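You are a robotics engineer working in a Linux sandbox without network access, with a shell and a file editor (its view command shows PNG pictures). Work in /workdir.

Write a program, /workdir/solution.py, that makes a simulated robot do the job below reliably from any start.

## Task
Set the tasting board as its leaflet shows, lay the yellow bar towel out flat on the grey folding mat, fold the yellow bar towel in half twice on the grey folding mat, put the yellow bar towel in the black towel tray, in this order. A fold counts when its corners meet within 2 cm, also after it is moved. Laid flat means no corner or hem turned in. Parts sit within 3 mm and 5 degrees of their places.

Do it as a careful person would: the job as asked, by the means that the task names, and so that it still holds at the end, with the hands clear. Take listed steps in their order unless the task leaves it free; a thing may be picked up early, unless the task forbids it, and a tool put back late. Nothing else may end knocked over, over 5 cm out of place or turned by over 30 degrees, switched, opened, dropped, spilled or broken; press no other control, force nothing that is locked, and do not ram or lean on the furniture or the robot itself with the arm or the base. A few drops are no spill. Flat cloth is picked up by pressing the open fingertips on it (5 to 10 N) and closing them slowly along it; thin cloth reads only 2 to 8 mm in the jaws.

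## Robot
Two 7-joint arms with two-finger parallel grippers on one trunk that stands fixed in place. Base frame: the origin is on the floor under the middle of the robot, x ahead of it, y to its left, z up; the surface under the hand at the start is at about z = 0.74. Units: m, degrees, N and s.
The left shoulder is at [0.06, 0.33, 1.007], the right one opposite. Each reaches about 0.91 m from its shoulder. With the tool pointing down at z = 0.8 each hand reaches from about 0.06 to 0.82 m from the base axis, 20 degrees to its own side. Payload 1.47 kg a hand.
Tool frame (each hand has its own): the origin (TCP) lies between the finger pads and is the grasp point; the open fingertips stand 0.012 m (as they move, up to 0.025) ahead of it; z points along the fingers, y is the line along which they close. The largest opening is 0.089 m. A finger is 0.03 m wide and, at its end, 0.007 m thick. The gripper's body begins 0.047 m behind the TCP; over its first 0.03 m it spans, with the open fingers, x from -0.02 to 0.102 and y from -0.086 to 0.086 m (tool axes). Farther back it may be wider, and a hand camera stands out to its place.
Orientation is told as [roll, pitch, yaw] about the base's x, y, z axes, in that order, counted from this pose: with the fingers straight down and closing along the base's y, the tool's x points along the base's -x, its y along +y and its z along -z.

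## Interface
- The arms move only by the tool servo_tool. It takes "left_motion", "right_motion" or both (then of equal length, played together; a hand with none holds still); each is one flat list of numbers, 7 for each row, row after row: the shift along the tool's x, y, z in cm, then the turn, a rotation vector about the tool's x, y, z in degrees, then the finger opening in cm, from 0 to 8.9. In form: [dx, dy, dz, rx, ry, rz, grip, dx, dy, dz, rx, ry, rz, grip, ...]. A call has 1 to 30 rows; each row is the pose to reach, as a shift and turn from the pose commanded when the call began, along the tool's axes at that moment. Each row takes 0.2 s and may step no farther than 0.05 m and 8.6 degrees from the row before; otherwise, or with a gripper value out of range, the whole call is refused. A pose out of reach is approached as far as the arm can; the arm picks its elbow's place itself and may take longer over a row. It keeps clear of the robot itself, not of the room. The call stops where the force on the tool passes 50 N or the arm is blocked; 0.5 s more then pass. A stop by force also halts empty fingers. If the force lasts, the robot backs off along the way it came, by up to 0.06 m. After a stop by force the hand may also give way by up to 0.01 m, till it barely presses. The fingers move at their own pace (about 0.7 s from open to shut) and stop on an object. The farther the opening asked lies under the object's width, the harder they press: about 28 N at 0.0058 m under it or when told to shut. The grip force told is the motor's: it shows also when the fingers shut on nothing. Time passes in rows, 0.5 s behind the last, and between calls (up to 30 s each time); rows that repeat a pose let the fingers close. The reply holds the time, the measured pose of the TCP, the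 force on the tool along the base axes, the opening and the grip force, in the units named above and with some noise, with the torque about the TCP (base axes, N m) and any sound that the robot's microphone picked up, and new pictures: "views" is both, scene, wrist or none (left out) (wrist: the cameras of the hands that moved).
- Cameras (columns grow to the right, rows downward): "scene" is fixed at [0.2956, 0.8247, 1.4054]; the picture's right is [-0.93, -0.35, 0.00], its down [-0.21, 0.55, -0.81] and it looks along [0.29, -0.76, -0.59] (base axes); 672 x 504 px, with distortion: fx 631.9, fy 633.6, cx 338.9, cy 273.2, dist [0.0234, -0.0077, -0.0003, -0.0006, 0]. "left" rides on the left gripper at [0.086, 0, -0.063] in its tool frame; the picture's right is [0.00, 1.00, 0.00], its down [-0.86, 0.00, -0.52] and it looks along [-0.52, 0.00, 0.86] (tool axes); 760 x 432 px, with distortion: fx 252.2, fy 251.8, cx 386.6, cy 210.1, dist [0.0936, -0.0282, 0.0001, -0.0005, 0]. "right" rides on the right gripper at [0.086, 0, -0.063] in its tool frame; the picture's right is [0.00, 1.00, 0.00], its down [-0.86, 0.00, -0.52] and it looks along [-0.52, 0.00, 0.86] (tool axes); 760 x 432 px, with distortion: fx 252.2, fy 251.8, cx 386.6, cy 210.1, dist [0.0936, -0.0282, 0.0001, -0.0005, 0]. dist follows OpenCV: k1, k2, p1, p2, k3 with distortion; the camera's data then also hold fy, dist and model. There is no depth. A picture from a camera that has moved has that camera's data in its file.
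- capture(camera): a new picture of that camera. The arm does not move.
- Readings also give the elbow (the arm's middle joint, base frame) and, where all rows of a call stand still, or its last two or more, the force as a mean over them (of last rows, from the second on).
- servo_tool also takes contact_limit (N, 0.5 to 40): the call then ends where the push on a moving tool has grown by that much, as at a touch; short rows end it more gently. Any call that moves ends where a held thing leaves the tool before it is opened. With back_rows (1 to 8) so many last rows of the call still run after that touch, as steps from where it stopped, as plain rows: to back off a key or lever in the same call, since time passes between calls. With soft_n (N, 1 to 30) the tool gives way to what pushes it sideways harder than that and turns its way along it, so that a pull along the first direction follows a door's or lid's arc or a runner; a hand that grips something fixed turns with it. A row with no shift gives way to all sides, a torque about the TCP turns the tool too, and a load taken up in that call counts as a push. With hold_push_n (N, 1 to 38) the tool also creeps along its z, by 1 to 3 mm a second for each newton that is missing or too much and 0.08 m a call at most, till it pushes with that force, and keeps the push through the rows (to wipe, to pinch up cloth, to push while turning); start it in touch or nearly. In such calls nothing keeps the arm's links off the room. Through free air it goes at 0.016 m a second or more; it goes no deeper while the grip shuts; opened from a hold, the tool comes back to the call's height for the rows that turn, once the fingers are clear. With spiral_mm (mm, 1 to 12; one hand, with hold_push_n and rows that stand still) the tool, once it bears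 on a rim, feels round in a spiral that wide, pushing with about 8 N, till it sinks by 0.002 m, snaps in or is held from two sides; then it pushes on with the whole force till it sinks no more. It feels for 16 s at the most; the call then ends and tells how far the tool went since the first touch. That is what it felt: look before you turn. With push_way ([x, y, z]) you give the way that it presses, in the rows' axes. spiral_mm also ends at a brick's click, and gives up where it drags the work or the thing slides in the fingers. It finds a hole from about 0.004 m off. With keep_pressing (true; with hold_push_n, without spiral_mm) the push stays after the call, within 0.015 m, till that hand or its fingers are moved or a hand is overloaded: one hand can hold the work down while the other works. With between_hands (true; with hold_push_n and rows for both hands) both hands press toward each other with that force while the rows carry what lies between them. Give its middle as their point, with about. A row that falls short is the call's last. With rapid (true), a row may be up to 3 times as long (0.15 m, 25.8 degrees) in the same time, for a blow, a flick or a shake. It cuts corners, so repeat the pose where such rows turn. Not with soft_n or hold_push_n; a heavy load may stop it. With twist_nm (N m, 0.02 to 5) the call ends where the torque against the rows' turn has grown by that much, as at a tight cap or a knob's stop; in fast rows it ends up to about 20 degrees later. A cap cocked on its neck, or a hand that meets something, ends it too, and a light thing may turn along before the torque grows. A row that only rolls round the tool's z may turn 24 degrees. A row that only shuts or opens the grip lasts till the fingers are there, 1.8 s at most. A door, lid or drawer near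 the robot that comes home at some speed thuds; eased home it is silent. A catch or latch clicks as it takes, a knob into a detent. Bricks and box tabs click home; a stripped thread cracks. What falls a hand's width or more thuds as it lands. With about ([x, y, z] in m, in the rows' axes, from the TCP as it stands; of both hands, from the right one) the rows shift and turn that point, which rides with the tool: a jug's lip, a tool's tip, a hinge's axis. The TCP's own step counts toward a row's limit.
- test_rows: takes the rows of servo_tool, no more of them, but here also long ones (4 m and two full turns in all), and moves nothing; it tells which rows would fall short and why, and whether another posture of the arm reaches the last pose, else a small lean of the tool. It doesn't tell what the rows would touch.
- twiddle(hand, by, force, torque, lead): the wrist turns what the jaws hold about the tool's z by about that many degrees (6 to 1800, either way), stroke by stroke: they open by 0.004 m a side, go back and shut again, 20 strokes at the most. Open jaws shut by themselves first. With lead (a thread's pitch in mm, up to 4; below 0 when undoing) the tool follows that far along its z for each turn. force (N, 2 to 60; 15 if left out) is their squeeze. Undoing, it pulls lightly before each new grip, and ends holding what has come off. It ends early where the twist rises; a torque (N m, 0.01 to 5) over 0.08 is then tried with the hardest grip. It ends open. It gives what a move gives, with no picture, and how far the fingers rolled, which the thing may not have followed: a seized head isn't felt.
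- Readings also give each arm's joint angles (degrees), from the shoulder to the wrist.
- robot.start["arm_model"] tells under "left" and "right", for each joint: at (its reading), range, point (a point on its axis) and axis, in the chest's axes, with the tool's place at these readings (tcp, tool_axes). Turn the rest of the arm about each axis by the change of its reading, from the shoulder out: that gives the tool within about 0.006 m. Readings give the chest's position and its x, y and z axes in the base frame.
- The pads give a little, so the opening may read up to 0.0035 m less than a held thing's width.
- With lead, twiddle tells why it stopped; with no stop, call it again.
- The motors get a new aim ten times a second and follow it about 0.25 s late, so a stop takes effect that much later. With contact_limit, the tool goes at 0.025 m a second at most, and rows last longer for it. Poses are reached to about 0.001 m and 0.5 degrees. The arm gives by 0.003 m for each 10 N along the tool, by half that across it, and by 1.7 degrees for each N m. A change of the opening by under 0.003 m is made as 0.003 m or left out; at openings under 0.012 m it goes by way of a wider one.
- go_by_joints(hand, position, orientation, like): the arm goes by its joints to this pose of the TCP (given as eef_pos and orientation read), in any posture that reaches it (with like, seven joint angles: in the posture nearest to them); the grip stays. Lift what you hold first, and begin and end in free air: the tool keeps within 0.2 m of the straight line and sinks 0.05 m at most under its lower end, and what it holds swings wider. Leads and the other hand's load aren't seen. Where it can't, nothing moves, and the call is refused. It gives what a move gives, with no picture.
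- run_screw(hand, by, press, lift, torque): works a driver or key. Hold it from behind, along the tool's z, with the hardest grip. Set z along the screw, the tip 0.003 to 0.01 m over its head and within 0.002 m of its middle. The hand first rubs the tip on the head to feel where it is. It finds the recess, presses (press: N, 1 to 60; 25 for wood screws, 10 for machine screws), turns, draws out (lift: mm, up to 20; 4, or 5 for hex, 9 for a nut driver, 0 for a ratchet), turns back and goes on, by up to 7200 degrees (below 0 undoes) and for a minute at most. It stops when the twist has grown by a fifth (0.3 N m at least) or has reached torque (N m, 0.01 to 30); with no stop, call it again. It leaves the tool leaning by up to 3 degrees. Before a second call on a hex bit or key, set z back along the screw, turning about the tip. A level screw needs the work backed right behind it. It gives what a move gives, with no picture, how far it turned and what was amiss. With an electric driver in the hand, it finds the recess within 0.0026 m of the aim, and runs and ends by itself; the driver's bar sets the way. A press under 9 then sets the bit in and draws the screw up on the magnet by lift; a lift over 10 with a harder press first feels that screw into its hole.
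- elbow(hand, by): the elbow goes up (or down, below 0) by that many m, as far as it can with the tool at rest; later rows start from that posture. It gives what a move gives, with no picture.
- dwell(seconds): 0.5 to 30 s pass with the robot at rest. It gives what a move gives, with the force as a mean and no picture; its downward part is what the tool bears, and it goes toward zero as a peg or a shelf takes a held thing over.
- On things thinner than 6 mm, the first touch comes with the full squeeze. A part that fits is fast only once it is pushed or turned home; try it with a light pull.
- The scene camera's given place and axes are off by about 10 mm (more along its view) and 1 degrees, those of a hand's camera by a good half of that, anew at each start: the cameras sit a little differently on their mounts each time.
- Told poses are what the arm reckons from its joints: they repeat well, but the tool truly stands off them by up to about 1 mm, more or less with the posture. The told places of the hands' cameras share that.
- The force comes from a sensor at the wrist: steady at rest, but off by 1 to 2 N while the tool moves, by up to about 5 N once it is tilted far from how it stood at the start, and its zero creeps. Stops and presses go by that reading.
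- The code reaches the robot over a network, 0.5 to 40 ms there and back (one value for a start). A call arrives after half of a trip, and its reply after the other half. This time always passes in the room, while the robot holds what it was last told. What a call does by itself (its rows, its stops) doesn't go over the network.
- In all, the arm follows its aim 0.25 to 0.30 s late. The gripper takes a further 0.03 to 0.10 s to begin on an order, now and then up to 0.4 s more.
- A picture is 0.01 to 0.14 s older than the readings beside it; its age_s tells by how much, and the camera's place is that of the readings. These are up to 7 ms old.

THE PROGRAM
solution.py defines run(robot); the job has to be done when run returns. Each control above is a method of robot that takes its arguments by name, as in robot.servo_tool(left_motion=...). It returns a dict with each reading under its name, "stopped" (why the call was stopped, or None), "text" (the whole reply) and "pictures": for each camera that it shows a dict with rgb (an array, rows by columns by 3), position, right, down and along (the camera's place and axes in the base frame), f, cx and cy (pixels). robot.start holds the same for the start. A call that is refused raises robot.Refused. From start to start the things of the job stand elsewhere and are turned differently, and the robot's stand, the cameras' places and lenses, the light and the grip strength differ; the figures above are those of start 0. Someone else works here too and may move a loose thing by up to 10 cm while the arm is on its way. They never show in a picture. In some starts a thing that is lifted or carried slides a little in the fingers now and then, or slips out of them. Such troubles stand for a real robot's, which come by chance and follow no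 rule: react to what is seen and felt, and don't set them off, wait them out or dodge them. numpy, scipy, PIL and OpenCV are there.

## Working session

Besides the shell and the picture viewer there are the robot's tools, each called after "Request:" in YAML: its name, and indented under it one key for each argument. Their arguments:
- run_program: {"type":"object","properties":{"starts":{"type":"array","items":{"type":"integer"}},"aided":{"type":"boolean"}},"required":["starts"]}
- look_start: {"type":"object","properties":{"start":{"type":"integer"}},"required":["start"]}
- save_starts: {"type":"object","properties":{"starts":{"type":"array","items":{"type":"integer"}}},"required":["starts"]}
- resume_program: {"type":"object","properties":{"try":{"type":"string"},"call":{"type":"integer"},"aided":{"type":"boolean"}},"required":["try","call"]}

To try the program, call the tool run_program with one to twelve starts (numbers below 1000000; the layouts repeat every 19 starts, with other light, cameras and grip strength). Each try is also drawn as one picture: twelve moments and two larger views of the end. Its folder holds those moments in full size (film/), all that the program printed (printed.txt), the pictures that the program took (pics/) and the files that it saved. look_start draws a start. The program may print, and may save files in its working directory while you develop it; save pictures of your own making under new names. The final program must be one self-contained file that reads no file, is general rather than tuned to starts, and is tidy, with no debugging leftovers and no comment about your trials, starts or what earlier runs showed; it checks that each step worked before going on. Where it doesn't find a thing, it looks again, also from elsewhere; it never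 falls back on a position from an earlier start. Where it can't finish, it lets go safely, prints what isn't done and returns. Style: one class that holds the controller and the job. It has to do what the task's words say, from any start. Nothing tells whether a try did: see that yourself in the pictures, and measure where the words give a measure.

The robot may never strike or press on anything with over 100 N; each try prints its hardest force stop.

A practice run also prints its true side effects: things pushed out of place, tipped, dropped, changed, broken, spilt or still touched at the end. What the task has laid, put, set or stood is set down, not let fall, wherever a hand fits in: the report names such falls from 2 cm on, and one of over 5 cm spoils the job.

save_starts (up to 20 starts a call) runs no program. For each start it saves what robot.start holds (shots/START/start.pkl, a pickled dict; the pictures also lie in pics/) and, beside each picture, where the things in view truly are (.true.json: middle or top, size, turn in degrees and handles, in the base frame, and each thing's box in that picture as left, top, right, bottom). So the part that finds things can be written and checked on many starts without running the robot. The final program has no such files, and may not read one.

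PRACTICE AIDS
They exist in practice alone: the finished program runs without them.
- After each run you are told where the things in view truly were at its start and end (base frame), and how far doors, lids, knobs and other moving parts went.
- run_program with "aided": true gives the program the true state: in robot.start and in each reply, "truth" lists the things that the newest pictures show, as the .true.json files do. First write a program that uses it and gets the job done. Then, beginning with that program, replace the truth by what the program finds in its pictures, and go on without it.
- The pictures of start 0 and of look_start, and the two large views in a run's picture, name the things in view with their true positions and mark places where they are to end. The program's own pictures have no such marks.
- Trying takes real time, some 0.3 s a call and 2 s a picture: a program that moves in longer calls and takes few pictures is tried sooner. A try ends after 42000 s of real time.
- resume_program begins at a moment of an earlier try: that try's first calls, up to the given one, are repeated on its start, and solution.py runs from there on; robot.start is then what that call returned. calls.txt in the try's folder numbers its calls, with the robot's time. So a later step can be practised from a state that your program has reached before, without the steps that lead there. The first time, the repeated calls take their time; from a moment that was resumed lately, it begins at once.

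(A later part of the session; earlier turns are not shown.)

```bash
cd /workdir && cat src/00_head.py src/10_things.py src/20_arms.py
```

```text
"""Set the tasting board, then lay out, fold and stow the bar towel."""
import itertools

import cv2
import numpy as np
from numpy.linalg import norm
from scipy import ndimage
from scipy.spatial.transform import Rotation

LEFT, RIGHT = 'left', 'right'
HANDS = (LEFT, RIGHT)
SIDE = {LEFT: 1, RIGHT: -1}
SHOULDER = {hand: np.array([0.06, 0.33 * SIDE[hand]]) for hand in HANDS}
TABLE = 0.74
OPEN = 0.089
REACH = 0.705   # How far from its shoulder a hand works on the table.
PLAY = 0.017    # How much wider than a part the fingers open to pass it.


Mishap = RuntimeError


def vec(*values):
    return np.array(values, float)


def unit(heading):
    return vec(np.cos(np.radians(heading)), np.sin(np.radians(heading)))


def heading(v):
    return float(np.degrees(np.arctan2(v[1], v[0])))


def wrap(angle, period=360):
    return (angle + period / 2) % period - period / 2


def diagonal(corner):
    """The heading from a corner of the towel into the cloth."""
    return corner['long'] + wrap(corner['short'] - corner['long']) / 2


def ramp(x, zero, one):
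    return np.clip((x - zero) / (one - zero), 0, 1)


def frame(xy, yaw=0.0, z=TABLE):
    """4 x 4 pose of an upright thing."""
    pose = np.eye(4)
    pose[:3, :3] = Rotation.from_euler('z', yaw, degrees=True).as_matrix()
    pose[:3, 3] = xy[0], xy[1], z
    return pose


def carry(pose, points):
    return np.asarray(points) @ pose[:3, :3].T + pose[:3, 3]


def circle(radius, z, x=0.0, y=0.0):
    turn = np.linspace(0, 2 * np.pi, 33)
    return np.stack([x + radius * np.cos(turn), y + radius * np.sin(turn), np.full(33, z)], 1)


def rectangle(half_x, half_y, z, x=0.0, y=0.0):
    return np.array([(x + i * half_x, y + j * half_y, z)
                     for i, j in ((1, 1), (-1, 1), (-1, -1), (1, -1), (1, 1))])


def block(half_x, half_y, foot, top, x=0.0, y=0.0):
    return np.vstack([rectangle(half_x, half_y, z, x, y)[:4] for z in (foot, top)])


def lathe(*profile, every=1):
    return np.vstack([circle(radius, z)[:-1:every] for radius, z in profile])


def aim(xy, z, yaw, lean=(0, 0)):
    """A hand's pose: place, turn about the vertical, and the way (degrees) that the fingers lean."""
    return vec(xy[0], xy[1], z, yaw, *lean)


def matrix(pose):
    turn = Rotation.from_rotvec([pose[5], -pose[4], 0], degrees=True) * Rotation.from_euler('z', pose[3], degrees=True)
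    tool = np.eye(4)
    tool[:3, :3], tool[:3, 3] = turn.as_matrix() * (-1, 1, -1), pose[:3]
    return tool


def unmatrix(tool, near):
    """The hand's pose for a 4 x 4 tool pose, with the yaw nearest to the given one."""
    lean = unit(heading(tool[:2, 2])) * np.degrees(np.arccos(np.clip(-tool[2, 2], -1, 1)))
    upright = Rotation.from_rotvec([-lean[1], lean[0], 0], degrees=True).apply(-tool[:3, 0])
    return aim(tool[:2, 3], tool[2, 3], near + wrap(heading(upright) - near), lean)


REST = {hand: aim((0.3, 0.45 * SIDE[hand]), 1.05, 200 * SIDE[hand]) for hand in HANDS}


def easy_yaw(hand, xy):
    """The middle of the wrist's range over this place; it turns 170 degrees to either side."""
    return heading(vec(*xy[:2]) - SHOULDER[hand]) + 180 * SIDE[hand]


def tip_length(width):
    return float(np.interp(width, *FINGERTIP))


def beside(corner, along, across, up):
    """A point by its distances from a corner of the towel: along the long edge, across, and over the table."""
    return vec(*corner['tip'] + along * unit(corner['long']) + across * unit(corner['short']), TABLE + up)


def tipped(point, yaw, lean, width=0):
    """The hand's pose that has the middle between its fingertips at a point."""
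    return aim(point, point[2], yaw, lean) - (*matrix(aim((0, 0), 0, yaw, lean))[:3, 2] * tip_length(width), 0, 0, 0)


def clasping(hand, point, inward, fold):
    """The hand's pose that holds cloth by its faces, given the ways from the hem inward and to the folded edge.

    The fingers come in aslant from the side of the fold.
    """
    cos, sin = unit(35)
    x, z = -cos * fold - sin * inward, cos * inward - sin * fold
    tool = np.eye(4)
    tool[:3] = np.c_[x, np.cross(z, x), z, point - z * tip_length(0)]
    return unmatrix(tool, easy_yaw(hand, point))


def hanging(hand, corner, along, up, swing):
    """The hand's pose that holds the hems over the place of an open corner, swung by some degrees toward the cloth.

    As long as the cloth hangs, its middle is under the fingers.
    """
    cos, sin = unit(swing)
    across = np.interp(up, (0.04, 0.12), (CLASP[1], BREADTH / 4))
    return clasping(hand, beside(corner, along, across, up), vec(*sin * unit(corner['long']), -cos),
                    vec(*unit(corner['short']), 0))


def opposite(corner):
    """The other corner at the same end of the folded towel."""
    return {'tip': beside(corner, 0, BREADTH / 2, 0)[:2], 'long': corner['long'], 'short': corner['short'] + 180}


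def spots(colour, weight, points):
    """A clue to a thing: this colour is seen at these points of it (or not, with a weight below 0)."""
    return colour, weight, np.array(list(points), float)


def grid(xs, ys, *zs):
    return itertools.product(xs, ys, zs)


def border(half_x, half_y, z):
    """Points along the sides of a rectangle."""
    shares = np.linspace(-0.9, 0.9, 15)
    return [*grid((-half_x, half_x), shares * half_y, z), *grid(shares * half_x, (-half_y, half_y), z)]


# How far the fingertips stand ahead of the tool's origin, by opening.
FINGERTIP = (0, 0.02, 0.03, 0.04, 0.05, 0.07, OPEN), (0.0245, 0.0255, 0.0254, 0.0246, 0.0233, 0.019, 0.0125)
# Hue, its spread, and the least saturation.
HUES = {'orange': (14, 8, 0.38), 'green': (133, 33, 0.2), 'purple': (277, 24, 0.25), 'wood': (38, 16, 0.2)}
PARTS_AREA = (0.12, 0.84), (-0.30, 0.64)

MAT = {
    'solids': [], 'lines': [rectangle(0.17, 0.245, 0)], 'step': 0.01, 'turns': range(-45, 46, 3),
    'area': ((0.1, 0.8), (-0.65, 0.35)), 'cell': 0.005,
    'clues': [spots('blue', -1, border(0.162, 0.237, 0)), spots('blue', 1, border(0.178, 0.253, 0))]}
TRAY = {
    'solids': [], 'lines': [rectangle(0.1, 0.135, 0.025)], 'step': 0.01, 'turns': range(-90, 90, 4),
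    'area': ((0.3, 1.0), (-0.1, 0.7)), 'cell': 0.005,
    'clues': [spots('dark', 0.5, border(0.088, 0.123, 0.012)), spots('blue', -1, border(0.092, 0.127, 0.02)),
              spots('blue', 0.7, border(0.112, 0.147, 0.012))]}

# The board's x runs toward the shaker's end and its y toward the signs' slots.
COLUMNS = {'orange': -0.0885, 'green': -0.0225, 'purple': 0.0435}
CUP_ROW, SIGN_ROW, SHAKER_SEAT = -0.0188, 0.0362, (0.1055, 0.0273)
BOARD = {
    'solids': [], 'step': 0.005, 'turns': range(0, 180, 5), 'area': PARTS_AREA, 'cell': 0.0025,
    'lines': [line for x in COLUMNS.values() for line in (
        circle(0.022, 0.019, x, CUP_ROW), circle(0.0256, 0.019, x, CUP_ROW),
        rectangle(0.0187, 0.0089, 0.019, x, SIGN_ROW))]
    + [circle(0.0143, 0.024, *SHAKER_SEAT), circle(0.0183, 0.024, *SHAKER_SEAT),
       rectangle(0.105, 0.016, 0.019, -0.0225, 0.0365),
       np.c_[[-0.1275, -0.1275, 0.1275, 0.1275], [0.02, -0.0525, -0.0525, 0.0525], [0.011] * 4]],
    'clues': [spots('wood', 1, grid(np.arange(-0.12, 0.121, 0.01), np.arange(-0.045, 0.046, 0.01), 0.015)),
              spots('wood', -0.7, grid(np.arange(-0.12, 0.121, 0.01), (-0.065, 0.065), 0.015)),
              spots('wood', -0.3, grid((-0.14, 0.14), np.arange(-0.045, 0.046, 0.01), 0.015))]}
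# A part's origin is the middle of its foot. hold: how high on it the fingertips come.
# floor: the height of its seat over the table; rim: the seat's depth.
# clues find it standing, body in any pose. waists: heights at which it is taken
# when it lies, with its width there; depth: how far the fingertips then pass its axis.
SIGN = {
    'solids': [block(0.0178, 0.0079, 0, 0.016), block(0.0118, 0.0038, 0.016, 0.054),
               block(0.0248, 0.0039, 0.054, 0.08)],
    'lines': [rectangle(0.0248, 0.0039, 0.08), rectangle(0.0178, 0.0079, 0.016)],
    'step': 0.0025, 'turns': range(0, 180, 10), 'area': PARTS_AREA, 'cell': 0.0025,
    'height': 0.08, 'width': 0.008, 'hold': 0.057, 'floor': 0.009, 'rim': 0.01,
    'waists': [(0.067, 0.0496), (0.035, 0.0236), (0.008, 0.0356)], 'depth': 0.007,
    'clues': [spots('own', 0.35, grid(np.arange(-0.02, 0.021, 0.005), [0], 0.076)),
              spots('own', 0.35, grid(np.arange(-0.02, 0.021, 0.005), [0], 0.058)),
              spots('own', 0.3, grid((-0.008, 0, 0.008), [0], 0.034)),
              spots('own', -0.3, grid((-0.023, 0.023), [0], 0.034)),
              spots('own', -0.3, grid((-0.01, 0, 0.01), (-0.014, 0.014), 0.058))],
    'body': [spots('own', 0.4, grid((-0.021, -0.007, 0.007, 0.021), [0], 0.058, 0.076)),
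             spots('own', 0.25, grid((-0.008, 0.008), [0], 0.022, 0.034, 0.046)),
             spots('own', 0.35, block(0.014, 0.004, 0.004, 0.012)),
             spots('own', -0.3, grid((-0.02, 0.02), [0], 0.025, 0.035, 0.045)),
             spots('own', -0.15, grid((-0.012, 0.012), [0], -0.007, 0.086)),
             spots('own', -0.15, grid((-0.03, 0.03), [0], 0.008, 0.067)),
             spots('own', -0.2, grid((-0.008, 0.008), (-0.014, 0.014), 0.03, 0.07))]}
CUP = {
    'solids': [lathe((0.0197, 0), (0.0197, 0.009)), lathe((0.0197, 0.009), (0.0252, 0.02), (0.026, 0.052))],
    'lines': [circle(0.0231, 0.052)], 'step': 0.003, 'turns': [0], 'area': PARTS_AREA, 'cell': 0.0025,
    'height': 0.052, 'width': 0.052, 'hold': 0.037, 'floor': 0.012, 'rim': 0.007,
    'waists': [(0.032, 0.05), (0.015, 0.047)], 'depth': 0.016,
    'clues': [spots('own', 0.7, circle(0.0245, 0.052)), spots('own', 0.3, circle(0.021, 0.025)),
              spots('white', 0.3, circle(0.016, 0.052)), spots('own', -0.6, circle(0.012, 0.052))],
    'body': [spots('own', 0.9, lathe((0.017, 0.003), (0.021, 0.018), (0.022, 0.034), (0.0245, 0.049), every=4)),
             spots('own', -0.6, lathe((0.012, -0.006), (0.026, 0), (0.03, 0.025), (0.031, 0.054), every=4)),
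             spots('white', 0.15, lathe((0.013, 0.05), every=4)), spots('own', -0.15, lathe((0.013, 0.056), every=4))]}
SHAKER = {
    'solids': [lathe((0.0127, 0), (0.0132, 0.054), (0.0102, 0.058))],
    'lines': [circle(0.0102, 0.058)], 'step': 0.003, 'turns': [0], 'area': PARTS_AREA, 'cell': 0.0025,
    'height': 0.058, 'width': 0.026, 'hold': 0.034, 'floor': 0.012, 'rim': 0.012,
    'waists': [(0.034, 0.026), (0.015, 0.026)], 'depth': 0.012,
    'clues': [spots('white', 0.3, circle(0.005, 0.058)), spots('white', 0.3, circle(0.005, 0.02)),
              spots('edge', 0.6, circle(0.0105, 0.058)), spots('edge', -0.4, circle(0.003, 0.058)),
              spots('white', -0.2, circle(0.022, 0.058))],
    'body': [spots('pale', 1, lathe((0.009, 0.004), (0.009, 0.022), (0.009, 0.04), every=4)),
             spots('pale', -0.8, lathe((0.009, -0.006), (0.02, 0.004), (0.02, 0.022), (0.02, 0.04), every=4)),
             spots('pale', -0.2, lathe((0.011, 0.051), every=4)),
             spots('edge', 0.3, lathe((0.011, 0.051), (0.009, 0.058), every=4))]}
# The leaflet's order of work: name -> shape, colour and place on the board.
PARTS = {**{f'{colour} sign': (SIGN, colour, (x, SIGN_ROW)) for colour, x in COLUMNS.items()},
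         **{f'{colour} cup': (CUP, colour, (x, CUP_ROW)) for colour, x in COLUMNS.items()},
         'shaker': (SHAKER, 'white', SHAKER_SEAT)}



# The towel's stripes run along its long side.
LENGTH, BREADTH, PITCH = 0.41, 0.27, 0.0394
FOLD_X = 0.36           # How far ahead the first fold comes to lie, so that both hands can work at its ends.
LEAN, LEAN2, FLIP, SWING, SWING2, BEYOND, PRESS = 10, 15, False, 30, 30, 0.007, {2: 6, 4: 6}
PINCH = {2: (0.022, 30, 0, 0.0013, 0.155), 4: (0.036, 20, 0.006, 0.0024, 0.14)}
CLASP = 0.034, 0.055    # Where the folded towel is held by its faces: how far from the hems and from the fold.
TOWEL_AREA, CELL = ((0.1, 1.0), (-0.7, 0.6)), 0.002
# What lies around a corner of the towel: a map, its mean that counts as wrong and as right, and the lines
# whose greatest mean counts: from, to, and how far across the stripes, all from the end of the outermost stripe.
CORNER = [('stripe', 0.4, 0.9, 0.004, 0.03, [0]),
          ('stripe', 0.2, 0.7, 0.03, 0.06, [-0.003, 0.003]),
          ('stripe', 0.3, 0.8, 0.007, 0.045, [PITCH - 0.002, PITCH + 0.002]),
          ('stripe', -0.8, 0.6, 0.01, 0.03, 2 * PITCH + vec(-0.005, 0, 0.005)),
          ('stripe', 0.5, 0.1, 0, 0.05, PITCH / 2 + vec(-0.004, 0.004)),
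          ('stripe', 0.6, 0.15, 0.002, 0.04, [-0.011]),
          ('stripe', 0.6, 0.1, -0.009, -0.003, [0]),
          ('stripe', 0.6, 0.2, -0.02, -0.008, [PITCH]),
          ('stripe', 0.8, 0.45, 0.005, 0.05, np.arange(-0.052, -0.025, 0.004)),
          ('cloth', 0.4, 0.8, 0.004, 0.05, [-0.009]),
          ('cloth', -0.5, 0.8, 0.055, 0.085, [0]),
          ('cloth', 0.6, 0.9, 0.01, 0.07, [0.06])]
class Job:
    """The arms' controller, the eyes and the steps of the job. A step that fails raises RuntimeError."""

    def __init__(self, robot):
        self.robot = robot
        self.reading = robot.start
        self.grip = {hand: self.width(hand) for hand in HANDS}
        self.told = {hand: unmatrix(self.tool(hand), self.wrist_yaw(hand)) for hand in HANDS}
        self.mount = {hand: np.zeros(6) for hand in HANDS}
        self.dice = np.random.default_rng(0)
        self.board = self.mat = self.tray = None
        self.parts = {}
        self.held = None
        self.laid_corners = []

    # ------------------------------------------------------------------ arms

    def tool(self, hand):
        tool = np.eye(4)
        turn = Rotation.from_euler('xyz', self.reading[hand + '_orientation'], degrees=True)
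        tool[:3, :3], tool[:3, 3] = turn.as_matrix() * (-1, 1, -1), self.reading[hand + '_eef_pos']
        return tool

    def wrist_yaw(self, hand):
        """Roughly the hand's yaw, counted through whole turns as the last joint stands."""
        return easy_yaw(hand, self.reading[hand + '_eef_pos']) + SIDE[hand] * self.reading[hand + '_joint angles'][6]

    def pose(self, hand):
        return unmatrix(self.tool(hand), self.told[hand][3])

    def shifted(self, hand, xy=(0, 0), up=0.0):
        return self.told[hand] + (*xy, up, 0, 0, 0)

    def width(self, hand):
        return self.reading[hand + '_width']

    @staticmethod
    def rows(origin, steps):
        """The controller's rows for (pose, opening) steps."""
        rows = []
        for pose, width in steps:
            step = np.linalg.inv(matrix(origin)) @ matrix(pose)
            turn = Rotation.from_matrix(step[:3, :3]).as_rotvec(degrees=True)
            rows += [*step[:3, 3] * 100, *turn, np.clip(width * 100, 0, 8.9)]
        return [float(number) for number in rows]

    def play(self, steps, **options):
        """Run each hand's steps, all hands together. Returns whether they ran to their end."""
        for first in range(0, min(map(len, steps.values())), 30):
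            batch = {hand: steps[hand][first:first + 30] for hand in steps}
            motions = {hand + '_motion': self.rows(self.told[hand], batch[hand]) for hand in steps}
            self.reading = self.robot.servo_tool(**motions, **options)
            ended = self.reading['stopped'] or 'out of reach' in self.reading['text']
            for hand in steps:
                goal, self.grip[hand] = batch[hand][-1]
                self.told[hand][3] = min((pose for pose, _ in batch[hand][::-1]),
                                         key=lambda pose: norm(matrix(pose) - self.tool(hand)))[3]
                error = self.pose(hand) - goal
                self.told[hand] = goal + error * (1 if ended or options or norm(error[:3]) > 0.003 else 0.3)
            if ended:
                return False
        return True

    def steps(self, ways, pace=0.04, rest=0, ease=True):
        """Even steps from where the hands are through their waypoints, which they pass together."""
        knots = {hand: np.array([self.told[hand], *way]) for hand, way in ways.items()}
        legs = np.diff(list(knots.values()), axis=1)
        cost = np.maximum(norm(legs[..., :3], axis=2) / pace, norm(legs[..., 3:], axis=2) / 7.5).max(0) + 1e-6
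        marks = np.r_[0, np.cumsum(cost)]
        speed = np.ones(int(np.ceil(marks[-1])))
        if ease and len(speed) > 1:
            speed = np.r_[0.25, 0.6, speed[2:], 0.75, 0.45, 0.15]
        times = np.r_[np.cumsum(speed) / speed.sum(), np.ones(rest)] * marks[-1]
        return {hand: [(pose, self.grip[hand]) for pose in np.stack([np.interp(times, marks, k) for k in way.T], 1)]
                for hand, way in knots.items()}

    def move(self, ways, pace=0.04, rest=0, grip=None):
        if grip is not None:
            self.grip.update(dict.fromkeys(ways, grip))
        return self.play(self.steps(ways, pace, rest))

    def go(self, hand, *way, **options):
        return self.move({hand: way or [self.told[hand]]}, **options)

    def feel(self, hand, pose, force, pace=0.004):
        """Go toward a pose until something is touched. Returns whether it was."""
        self.play(self.steps({hand: [pose]}, pace, ease=False), contact_limit=force)
        return bool(self.reading['stopped'])

    def reaches(self, hand, *way):
        """Whether the hand can follow this way from where it is."""
        steps = self.steps({hand: way}, ease=False)[hand]
        steps = steps[::-1][::len(steps) // 30 + 1][::-1]
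        reply = self.robot.test_rows(**{hand + '_motion': self.rows(self.told[hand], steps)})
        return 'would fall short' not in reply['text']

    def travel(self, goals, clear=0.93, grip=None):
        """Rise to a height that is clear of everything, cross over, and come down on the goals."""
        def high(hand, pose):
            far = norm(pose[:2] - SHOULDER[hand]) > 0.66
            return pose if pose[2] >= clear else aim(pose, clear, pose[3], pose[4:] * far)

        if self.move({hand: [high(hand, self.told[hand]), high(hand, goal), goal] for hand, goal in goals.items()},
                     rest=1, grip=grip):
            return True
        if self.reading['stopped']:
            return False
        for hand, goal in goals.items():
            if norm(self.pose(hand) - goal) > 8 or norm(self.pose(hand)[:3] - goal[:3]) > 0.02:
                self.untangle(hand, goal[3])
                self.go(hand, high(hand, goal), goal, rest=1)
        return all(norm(self.pose(hand)[:3] - goal[:3]) < 0.005 for hand, goal in goals.items())

    def untangle(self, hand, yaw):
        """Draw a hand that has fallen short toward its shoulder, and give its arm an easy posture."""
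        way = heading(self.told[hand][:2] - SHOULDER[hand])
        xy = SHOULDER[hand] + 0.42 * unit(way)
        near = 0.8 * self.told[hand][:2] + 0.2 * xy
        self.go(hand, aim(near, max(self.told[hand][2], 0.9), self.told[hand][3]), aim(xy, 1.02, self.told[hand][3]))
        yaw = easy_yaw(hand, xy) + np.clip(yaw - easy_yaw(hand, xy), -150, 150)
        if self.pose(hand)[2] > 0.95:
            like = -way * SIDE[hand], -17, 0, 120, 0, 75, (yaw - easy_yaw(hand, xy)) * SIDE[hand]
            try:
                self.reading = self.robot.go_by_joints(hand=hand, position=[*map(float, xy), 1.02],
                                                       orientation=[0, 0, float(wrap(yaw))], like=list(map(float, like)))
            except self.robot.Refused:
                return
            self.told[hand] = unmatrix(self.tool(hand), self.wrist_yaw(hand))
```

```bash
cd /workdir && cat src/70_fold.py src/90_run.py
```

```text
    # ------------------------------------------------------------------ folding and stowing

    def fold_lengthwise(self, chart):
        """Lift the towel's long middle line at both ends, and draw the hanging halves down together."""
        def station(hand, back, up):
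            return aim((FOLD_X + 0.01 + back, self.towel_place()[1] + SIDE[hand] * gap / 2), 0.766 + up, 90 * SIDE[hand])

        corners = self.quad(chart)
        ends = {LEFT: corners[:2], RIGHT: corners[2:]}
        middles = {hand: (one['tip'] + other['tip']) / 2 for hand, (one, other) in ends.items()}
        way = heading(middles[LEFT] - middles[RIGHT])

        def spots():
            return {hand: (middles[hand] - 0.022 * SIDE[hand] * unit(way), way - 90 + 90 * SIDE[hand]) for hand in HANDS}

        self.hover(spots(), OPEN)
        for hand in HANDS:
            close = self.see_close(hand)
            middles[hand] = np.mean([self.end(close, corner, BREADTH / 2) for corner in ends[hand]], 0)
        self.note('middles', middles)
        if self.gather(spots(), 0.05, 6) < 0.0016:
            self.release(dict.fromkeys(HANDS))
            raise Mishap('the middle of the towel is missed')
        gap = norm(self.told[LEFT][:2] - self.told[RIGHT][:2])
        self.sweep({hand: [self.shifted(hand, up=0.12), station(hand, 0.22, 0.146)] for hand in HANDS}, pace=0.02, rest=3)
        slope = (0.21, 0.136), (0.11, 0.09), (0.025, 0.03), (0, 0.005)
        self.sweep({hand: [station(hand, *knot) for knot in slope] for hand in HANDS}, pace=0.02, rest=1)
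        self.release(dict.fromkeys(HANDS), 0.03)

    def squared(self, chart, corner, reach=None):
        """A corner of the folded towel, made exact from its edges. With reach, so much of the fold gives its heading."""
        fold = self.edge(chart, beside(corner, 0.05, 0, 0)[:2], corner['short'])
        turn = 0
        if reach:
            turn = wrap(heading(self.edge(chart, beside(corner, reach, 0, 0)[:2], corner['short']) - fold) - corner['long'])
        long, short = corner['long'] + turn, corner['long'] + turn + 90 * np.sign(wrap(corner['short'] - corner['long']))
        hem = self.edge(chart, beside(corner, 0, 0.06, 0)[:2], long)
        return {'tip': fold + (hem - fold) @ unit(long) * unit(long), 'long': long, 'short': short}

    def lift_end(self, hand, corner, plies):
        """Pinch the fold near a corner, and raise it so that the hems hang down beside the fingers.

        One fingertip pins the cloth, and the other sweeps the fold up to it. Returns the corner as it was found.
        """
        def fingers(width, up):
            roll = np.degrees(np.arcsin(thick / (max(width, 0.013) + 0.007)))
            pin = beside(corner, 0.03 - 0.015 * cos, depth, 0.015 * sin + thick + up)
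            pose = tipped(pin, yaw, roll * unit(corner['short']) - lean * unit(corner['long']), width)
            way = matrix(pose)[:3, 1]
            return pose - (*way * np.sign(way[:2] @ unit(corner['short'])) * width / 2, 0, 0, 0)

        depth, lean, thick, least, top = PINCH[plies]
        span, (cos, sin) = depth + 0.012, unit(lean)
        easy = easy_yaw(hand, corner['tip'])
        yaw = easy + wrap(corner['long'] + 180 - easy)
        for _ in range(3):
            if not self.travel({**REST, hand: fingers(span, 0.08)}, grip=span):
                raise Mishap('a hand does not reach the towel')
            before, corner = corner, self.squared(self.see_close(hand, 0.002 * plies), corner)
            self.note('K', before['tip'] * 1000, corner['tip'] * 1000, corner['long'])
            self.go(hand, fingers(span, 0.025))
            self.feel(hand, fingers(span, -0.02), 2)
            up = self.told[hand][2] - fingers(span, 0)[2]
            widths = span, span, *np.linspace(span, 0.013, int(span / 0.006)), 0, 0, 0
            self.play({hand: [(fingers(width, up), width) for width in widths]}, hold_push_n=PRESS[plies])
            self.go(hand, self.shifted(hand, up=0.008), rest=1)
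            self.note('lifter', up * 1000, self.width(hand) * 1000)
            if self.width(hand) > least:
                self.go(hand, *(tipped(beside(corner, *point), yaw, -lean * unit(corner['long']))
                                for *point, lean in ((0.04, 0.045, 0.06, 30), (0.055, 0.06, top, 40))), pace=0.012, rest=2)
                return corner
            self.play({hand: [(fingers(width, up), width) for width in widths[:1:-1]]})
            self.go(hand, self.shifted(hand, up=0.06), pace=0.02)
        raise Mishap('not all layers of the towel are caught')

    def take_end(self, hand, corner, plies):
        """Take an end of the folded towel by its faces, while the other hand holds it up."""
        def fingers(depth, up):
            return clasping(hand, beside(corner, 0.025, 0.06, up) + depth * inward, inward, vec(0, 0, 1))

        other = LEFT if hand == RIGHT else RIGHT
        corner = self.lift_end(other, corner, plies)
        inward = vec(*unit(corner['long'] + wrap(corner['short'] - corner['long']) / 3), 0)
        entry = PINCH[plies][-1] - 0.03
        self.travel({hand: fingers(-0.04, entry + 0.04)}, grip=0.06)
        self.reading = self.robot.elbow(hand=hand, by=0.3)
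        views = [self.look(hand)]
        self.go(hand, fingers(-0.04, entry), rest=2)
        views.append(self.look(hand))
        self.go(hand, fingers(0.018, entry), pace=0.012, rest=2)
        views.append(self.look(hand))
        low = self.lowest(views, plies) - beside(corner, 0.025, 0.06, 0)
        self.note('low', (low @ inward) * 1000, low[2] * 1000)
        comb = np.linspace((0.018, entry), vec(low @ inward, low[2]) + CLASP, 8)
        widths = 0.05, 0.04, 0.035, 0.03, 0.026, 0.023, 0.02, 0.02
        self.play({hand: [(fingers(*point), width) for point, width in zip(comb, widths)]})
        self.work_fingers({hand: None}, (0.02, 0.013, 0, 0, 0))
        self.note('clasp', self.width(hand) * 1000)
        self.look(hand)
        if not self.holds(hand):
            raise Mishap('the hems of the towel are missed')
        self.work_fingers({other: None}, (0, 0.013, 0.025, 0.03))
        back = unit(corner['long'])
        self.go(other, self.shifted(other, 0.02 * back, 0.025), self.shifted(other, 0.09 * back, 0.1), pace=0.02)
        self.travel({other: REST[other]})
        self.reading = self.robot.elbow(hand=other, by=0.3)
        return opposite(corner)

    def lay_end(self, hand, corner, floor, first, swing):
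        """Draw the hanging hems down till the folded corner lies at its place, and stroke them over flat."""
        slope = (0.176, 0.18, first), (0.116, 0.13, first), (0.066, 0.08, (first + swing) / 2), (0.022, 0.04, swing)
        self.sweep({hand: [hanging(hand, corner, CLASP[0] + along, floor + up, turn) for along, up, turn in slope]}, pace=0.015, rest=2)
        down = hanging(hand, corner, CLASP[0] - 0.002, floor + 0.02, swing)
        if not self.sweep({hand: [down]}, pace=0.008, rest=2):
            raise Mishap('the towel has slipped out')
        self.look(hand)
        out, way = vec(*-unit(corner['long']), 0), matrix(down)[:3, 1]
        way *= np.sign(way @ out)
        stroke = (0, 0), (0.013, 0.01), (0.02, 0.02), (0.02, 0.03), (0.02, 0.04), (0.02, 0.05)
        self.play({hand: [(down + (*out * shift - way * width / 2, 0, 0, 0), width) for width, shift in stroke]})
        self.go(hand, self.shifted(hand, 0.02 * out[:2], 0.08), pace=0.015)
        self.go(hand, self.shifted(hand, up=0.1))
        self.untangle(hand, 180 * SIDE[hand])

    def fold_across(self, chart):
        """Take the right end of the halved towel, draw the left one clear of the board, and lay them together."""
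        _, goal, _, corner = self.quad(chart)
        corner = self.take_end(RIGHT, self.squared(chart, corner, 0.3), 2)
        draw = max(goal['tip'][1] - min(self.board_end() - 0.14, self.mat[1, 3] + 0.08), 0.03)
        way = (0.05, 0.12, 30), (0.02, 0.16, LEAN2), (0.155 - draw, 0.19, LEAN2)
        if not self.sweep({RIGHT: [hanging(RIGHT, corner, *knot) for knot in way]}, pace=0.015, rest=2):
            raise Mishap('the towel has slipped out')
        near = goal['tip'] - draw * unit(corner['long'])
        self.travel({LEFT: aim(near + (-0.1, 0), 0.93, 180, (25, 0))}, grip=OPEN)
        close = self.see_close(LEFT, 0.008)
        goal = {**goal, 'tip': self.tip(close, near, diagonal(goal), 0.07)}
        hem = [self.edge(close, beside(goal, 0, across, 0)[:2], goal['long']) for across in (0.02, 0.11)]
        short = heading(hem[1] - hem[0])
        self.note('goal', goal['tip'] * 1000, short)
        goal = {'tip': beside(goal, -BEYOND, 0.002, 0)[:2], 'long': short + 90, 'short': short}
        self.travel({LEFT: REST[LEFT]})
        self.lay_end(RIGHT, goal, 0, -LEAN2, SWING2)

    def stow(self, chart):
        """Take the folded towel by its hems, carry it over the board and lay it down in the tray."""
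        flip = FLIP
        def place():
            along = 90 + wrap(heading(self.tray[:2, 1]) - 90, 180)
            middle = {'tip': self.tray[:2, 3], 'long': along if flip else along - 180, 'short': along + 90}
            return {**middle, 'tip': beside(middle, -0.097, 0.006 - BREADTH / 4, 0)[:2]}

        corner = self.take_end(LEFT, self.squared(chart, self.quad(chart)[0], 0.15), 4)
        way = (0.05, 0.13, 25), (0.08, 0.2, LEAN), (0.08, 0.3, LEAN)
        self.sweep({LEFT: [hanging(LEFT, corner, *knot) for knot in way]}, pace=0.015)
        if not self.sweep({LEFT: [hanging(LEFT, place(), 0.2, 0.3, LEAN * (-1) ** flip)]}, pace=0.02, rest=3):
            raise Mishap('the towel has slipped out')
        before = self.tray[:2, 3]
        self.note('tray seen', self.see_tray([self.look(LEFT)]), before * 1000, self.tray[:2, 3] * 1000)
        self.sweep({LEFT: [hanging(LEFT, place(), 0.212, 0.21, LEAN * (-1) ** flip)]}, pace=0.015, rest=4)
        self.lay_end(LEFT, place(), 0.004, LEAN, SWING)

    def prepare(self):
        self.make_room()
        for shift in (0, 0.1, -0.1):
            if self.see_tray([self.look_down(LEFT, self.mat[:2, 3] + (0.25, 0.45 + shift))]):
                break
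        self.calibrate_right()

    def do_towel(self):
        chart = self.lay_out()
        self.fold_lengthwise(chart)
        chart = self.see_towel(vec(FOLD_X + 0.07, self.towel_place()[1]), 0.006)
        self.note('FOLD1', self.misfit(chart, BREADTH / 2, LENGTH) * 1000)
        self.fold_across(chart)
        chart = self.see_towel(vec(FOLD_X + 0.07, self.mat[1, 3] - 0.05), 0.01)
        self.note('FOLD2', self.misfit(chart, BREADTH / 2, LENGTH / 2) * 1000)
        self.stow(chart)
        chart = self.chart(self.look_down(LEFT, self.tray[:2, 3], 1.0), 0.014)
        self.note('TRAY', self.misfit(chart, BREADTH / 2, LENGTH / 2) * 1000)
        self.travel(REST)

    def lowest(self, views, plies):
        raise Mishap('no')

    def run(self):
        try:
            self.travel({RIGHT: REST[RIGHT]})
            self.set_board()
            self.prepare()
            self.do_towel()
        except RuntimeError as error:
            print('Not done:', error)


def run(robot):
    Job(robot).run()
```

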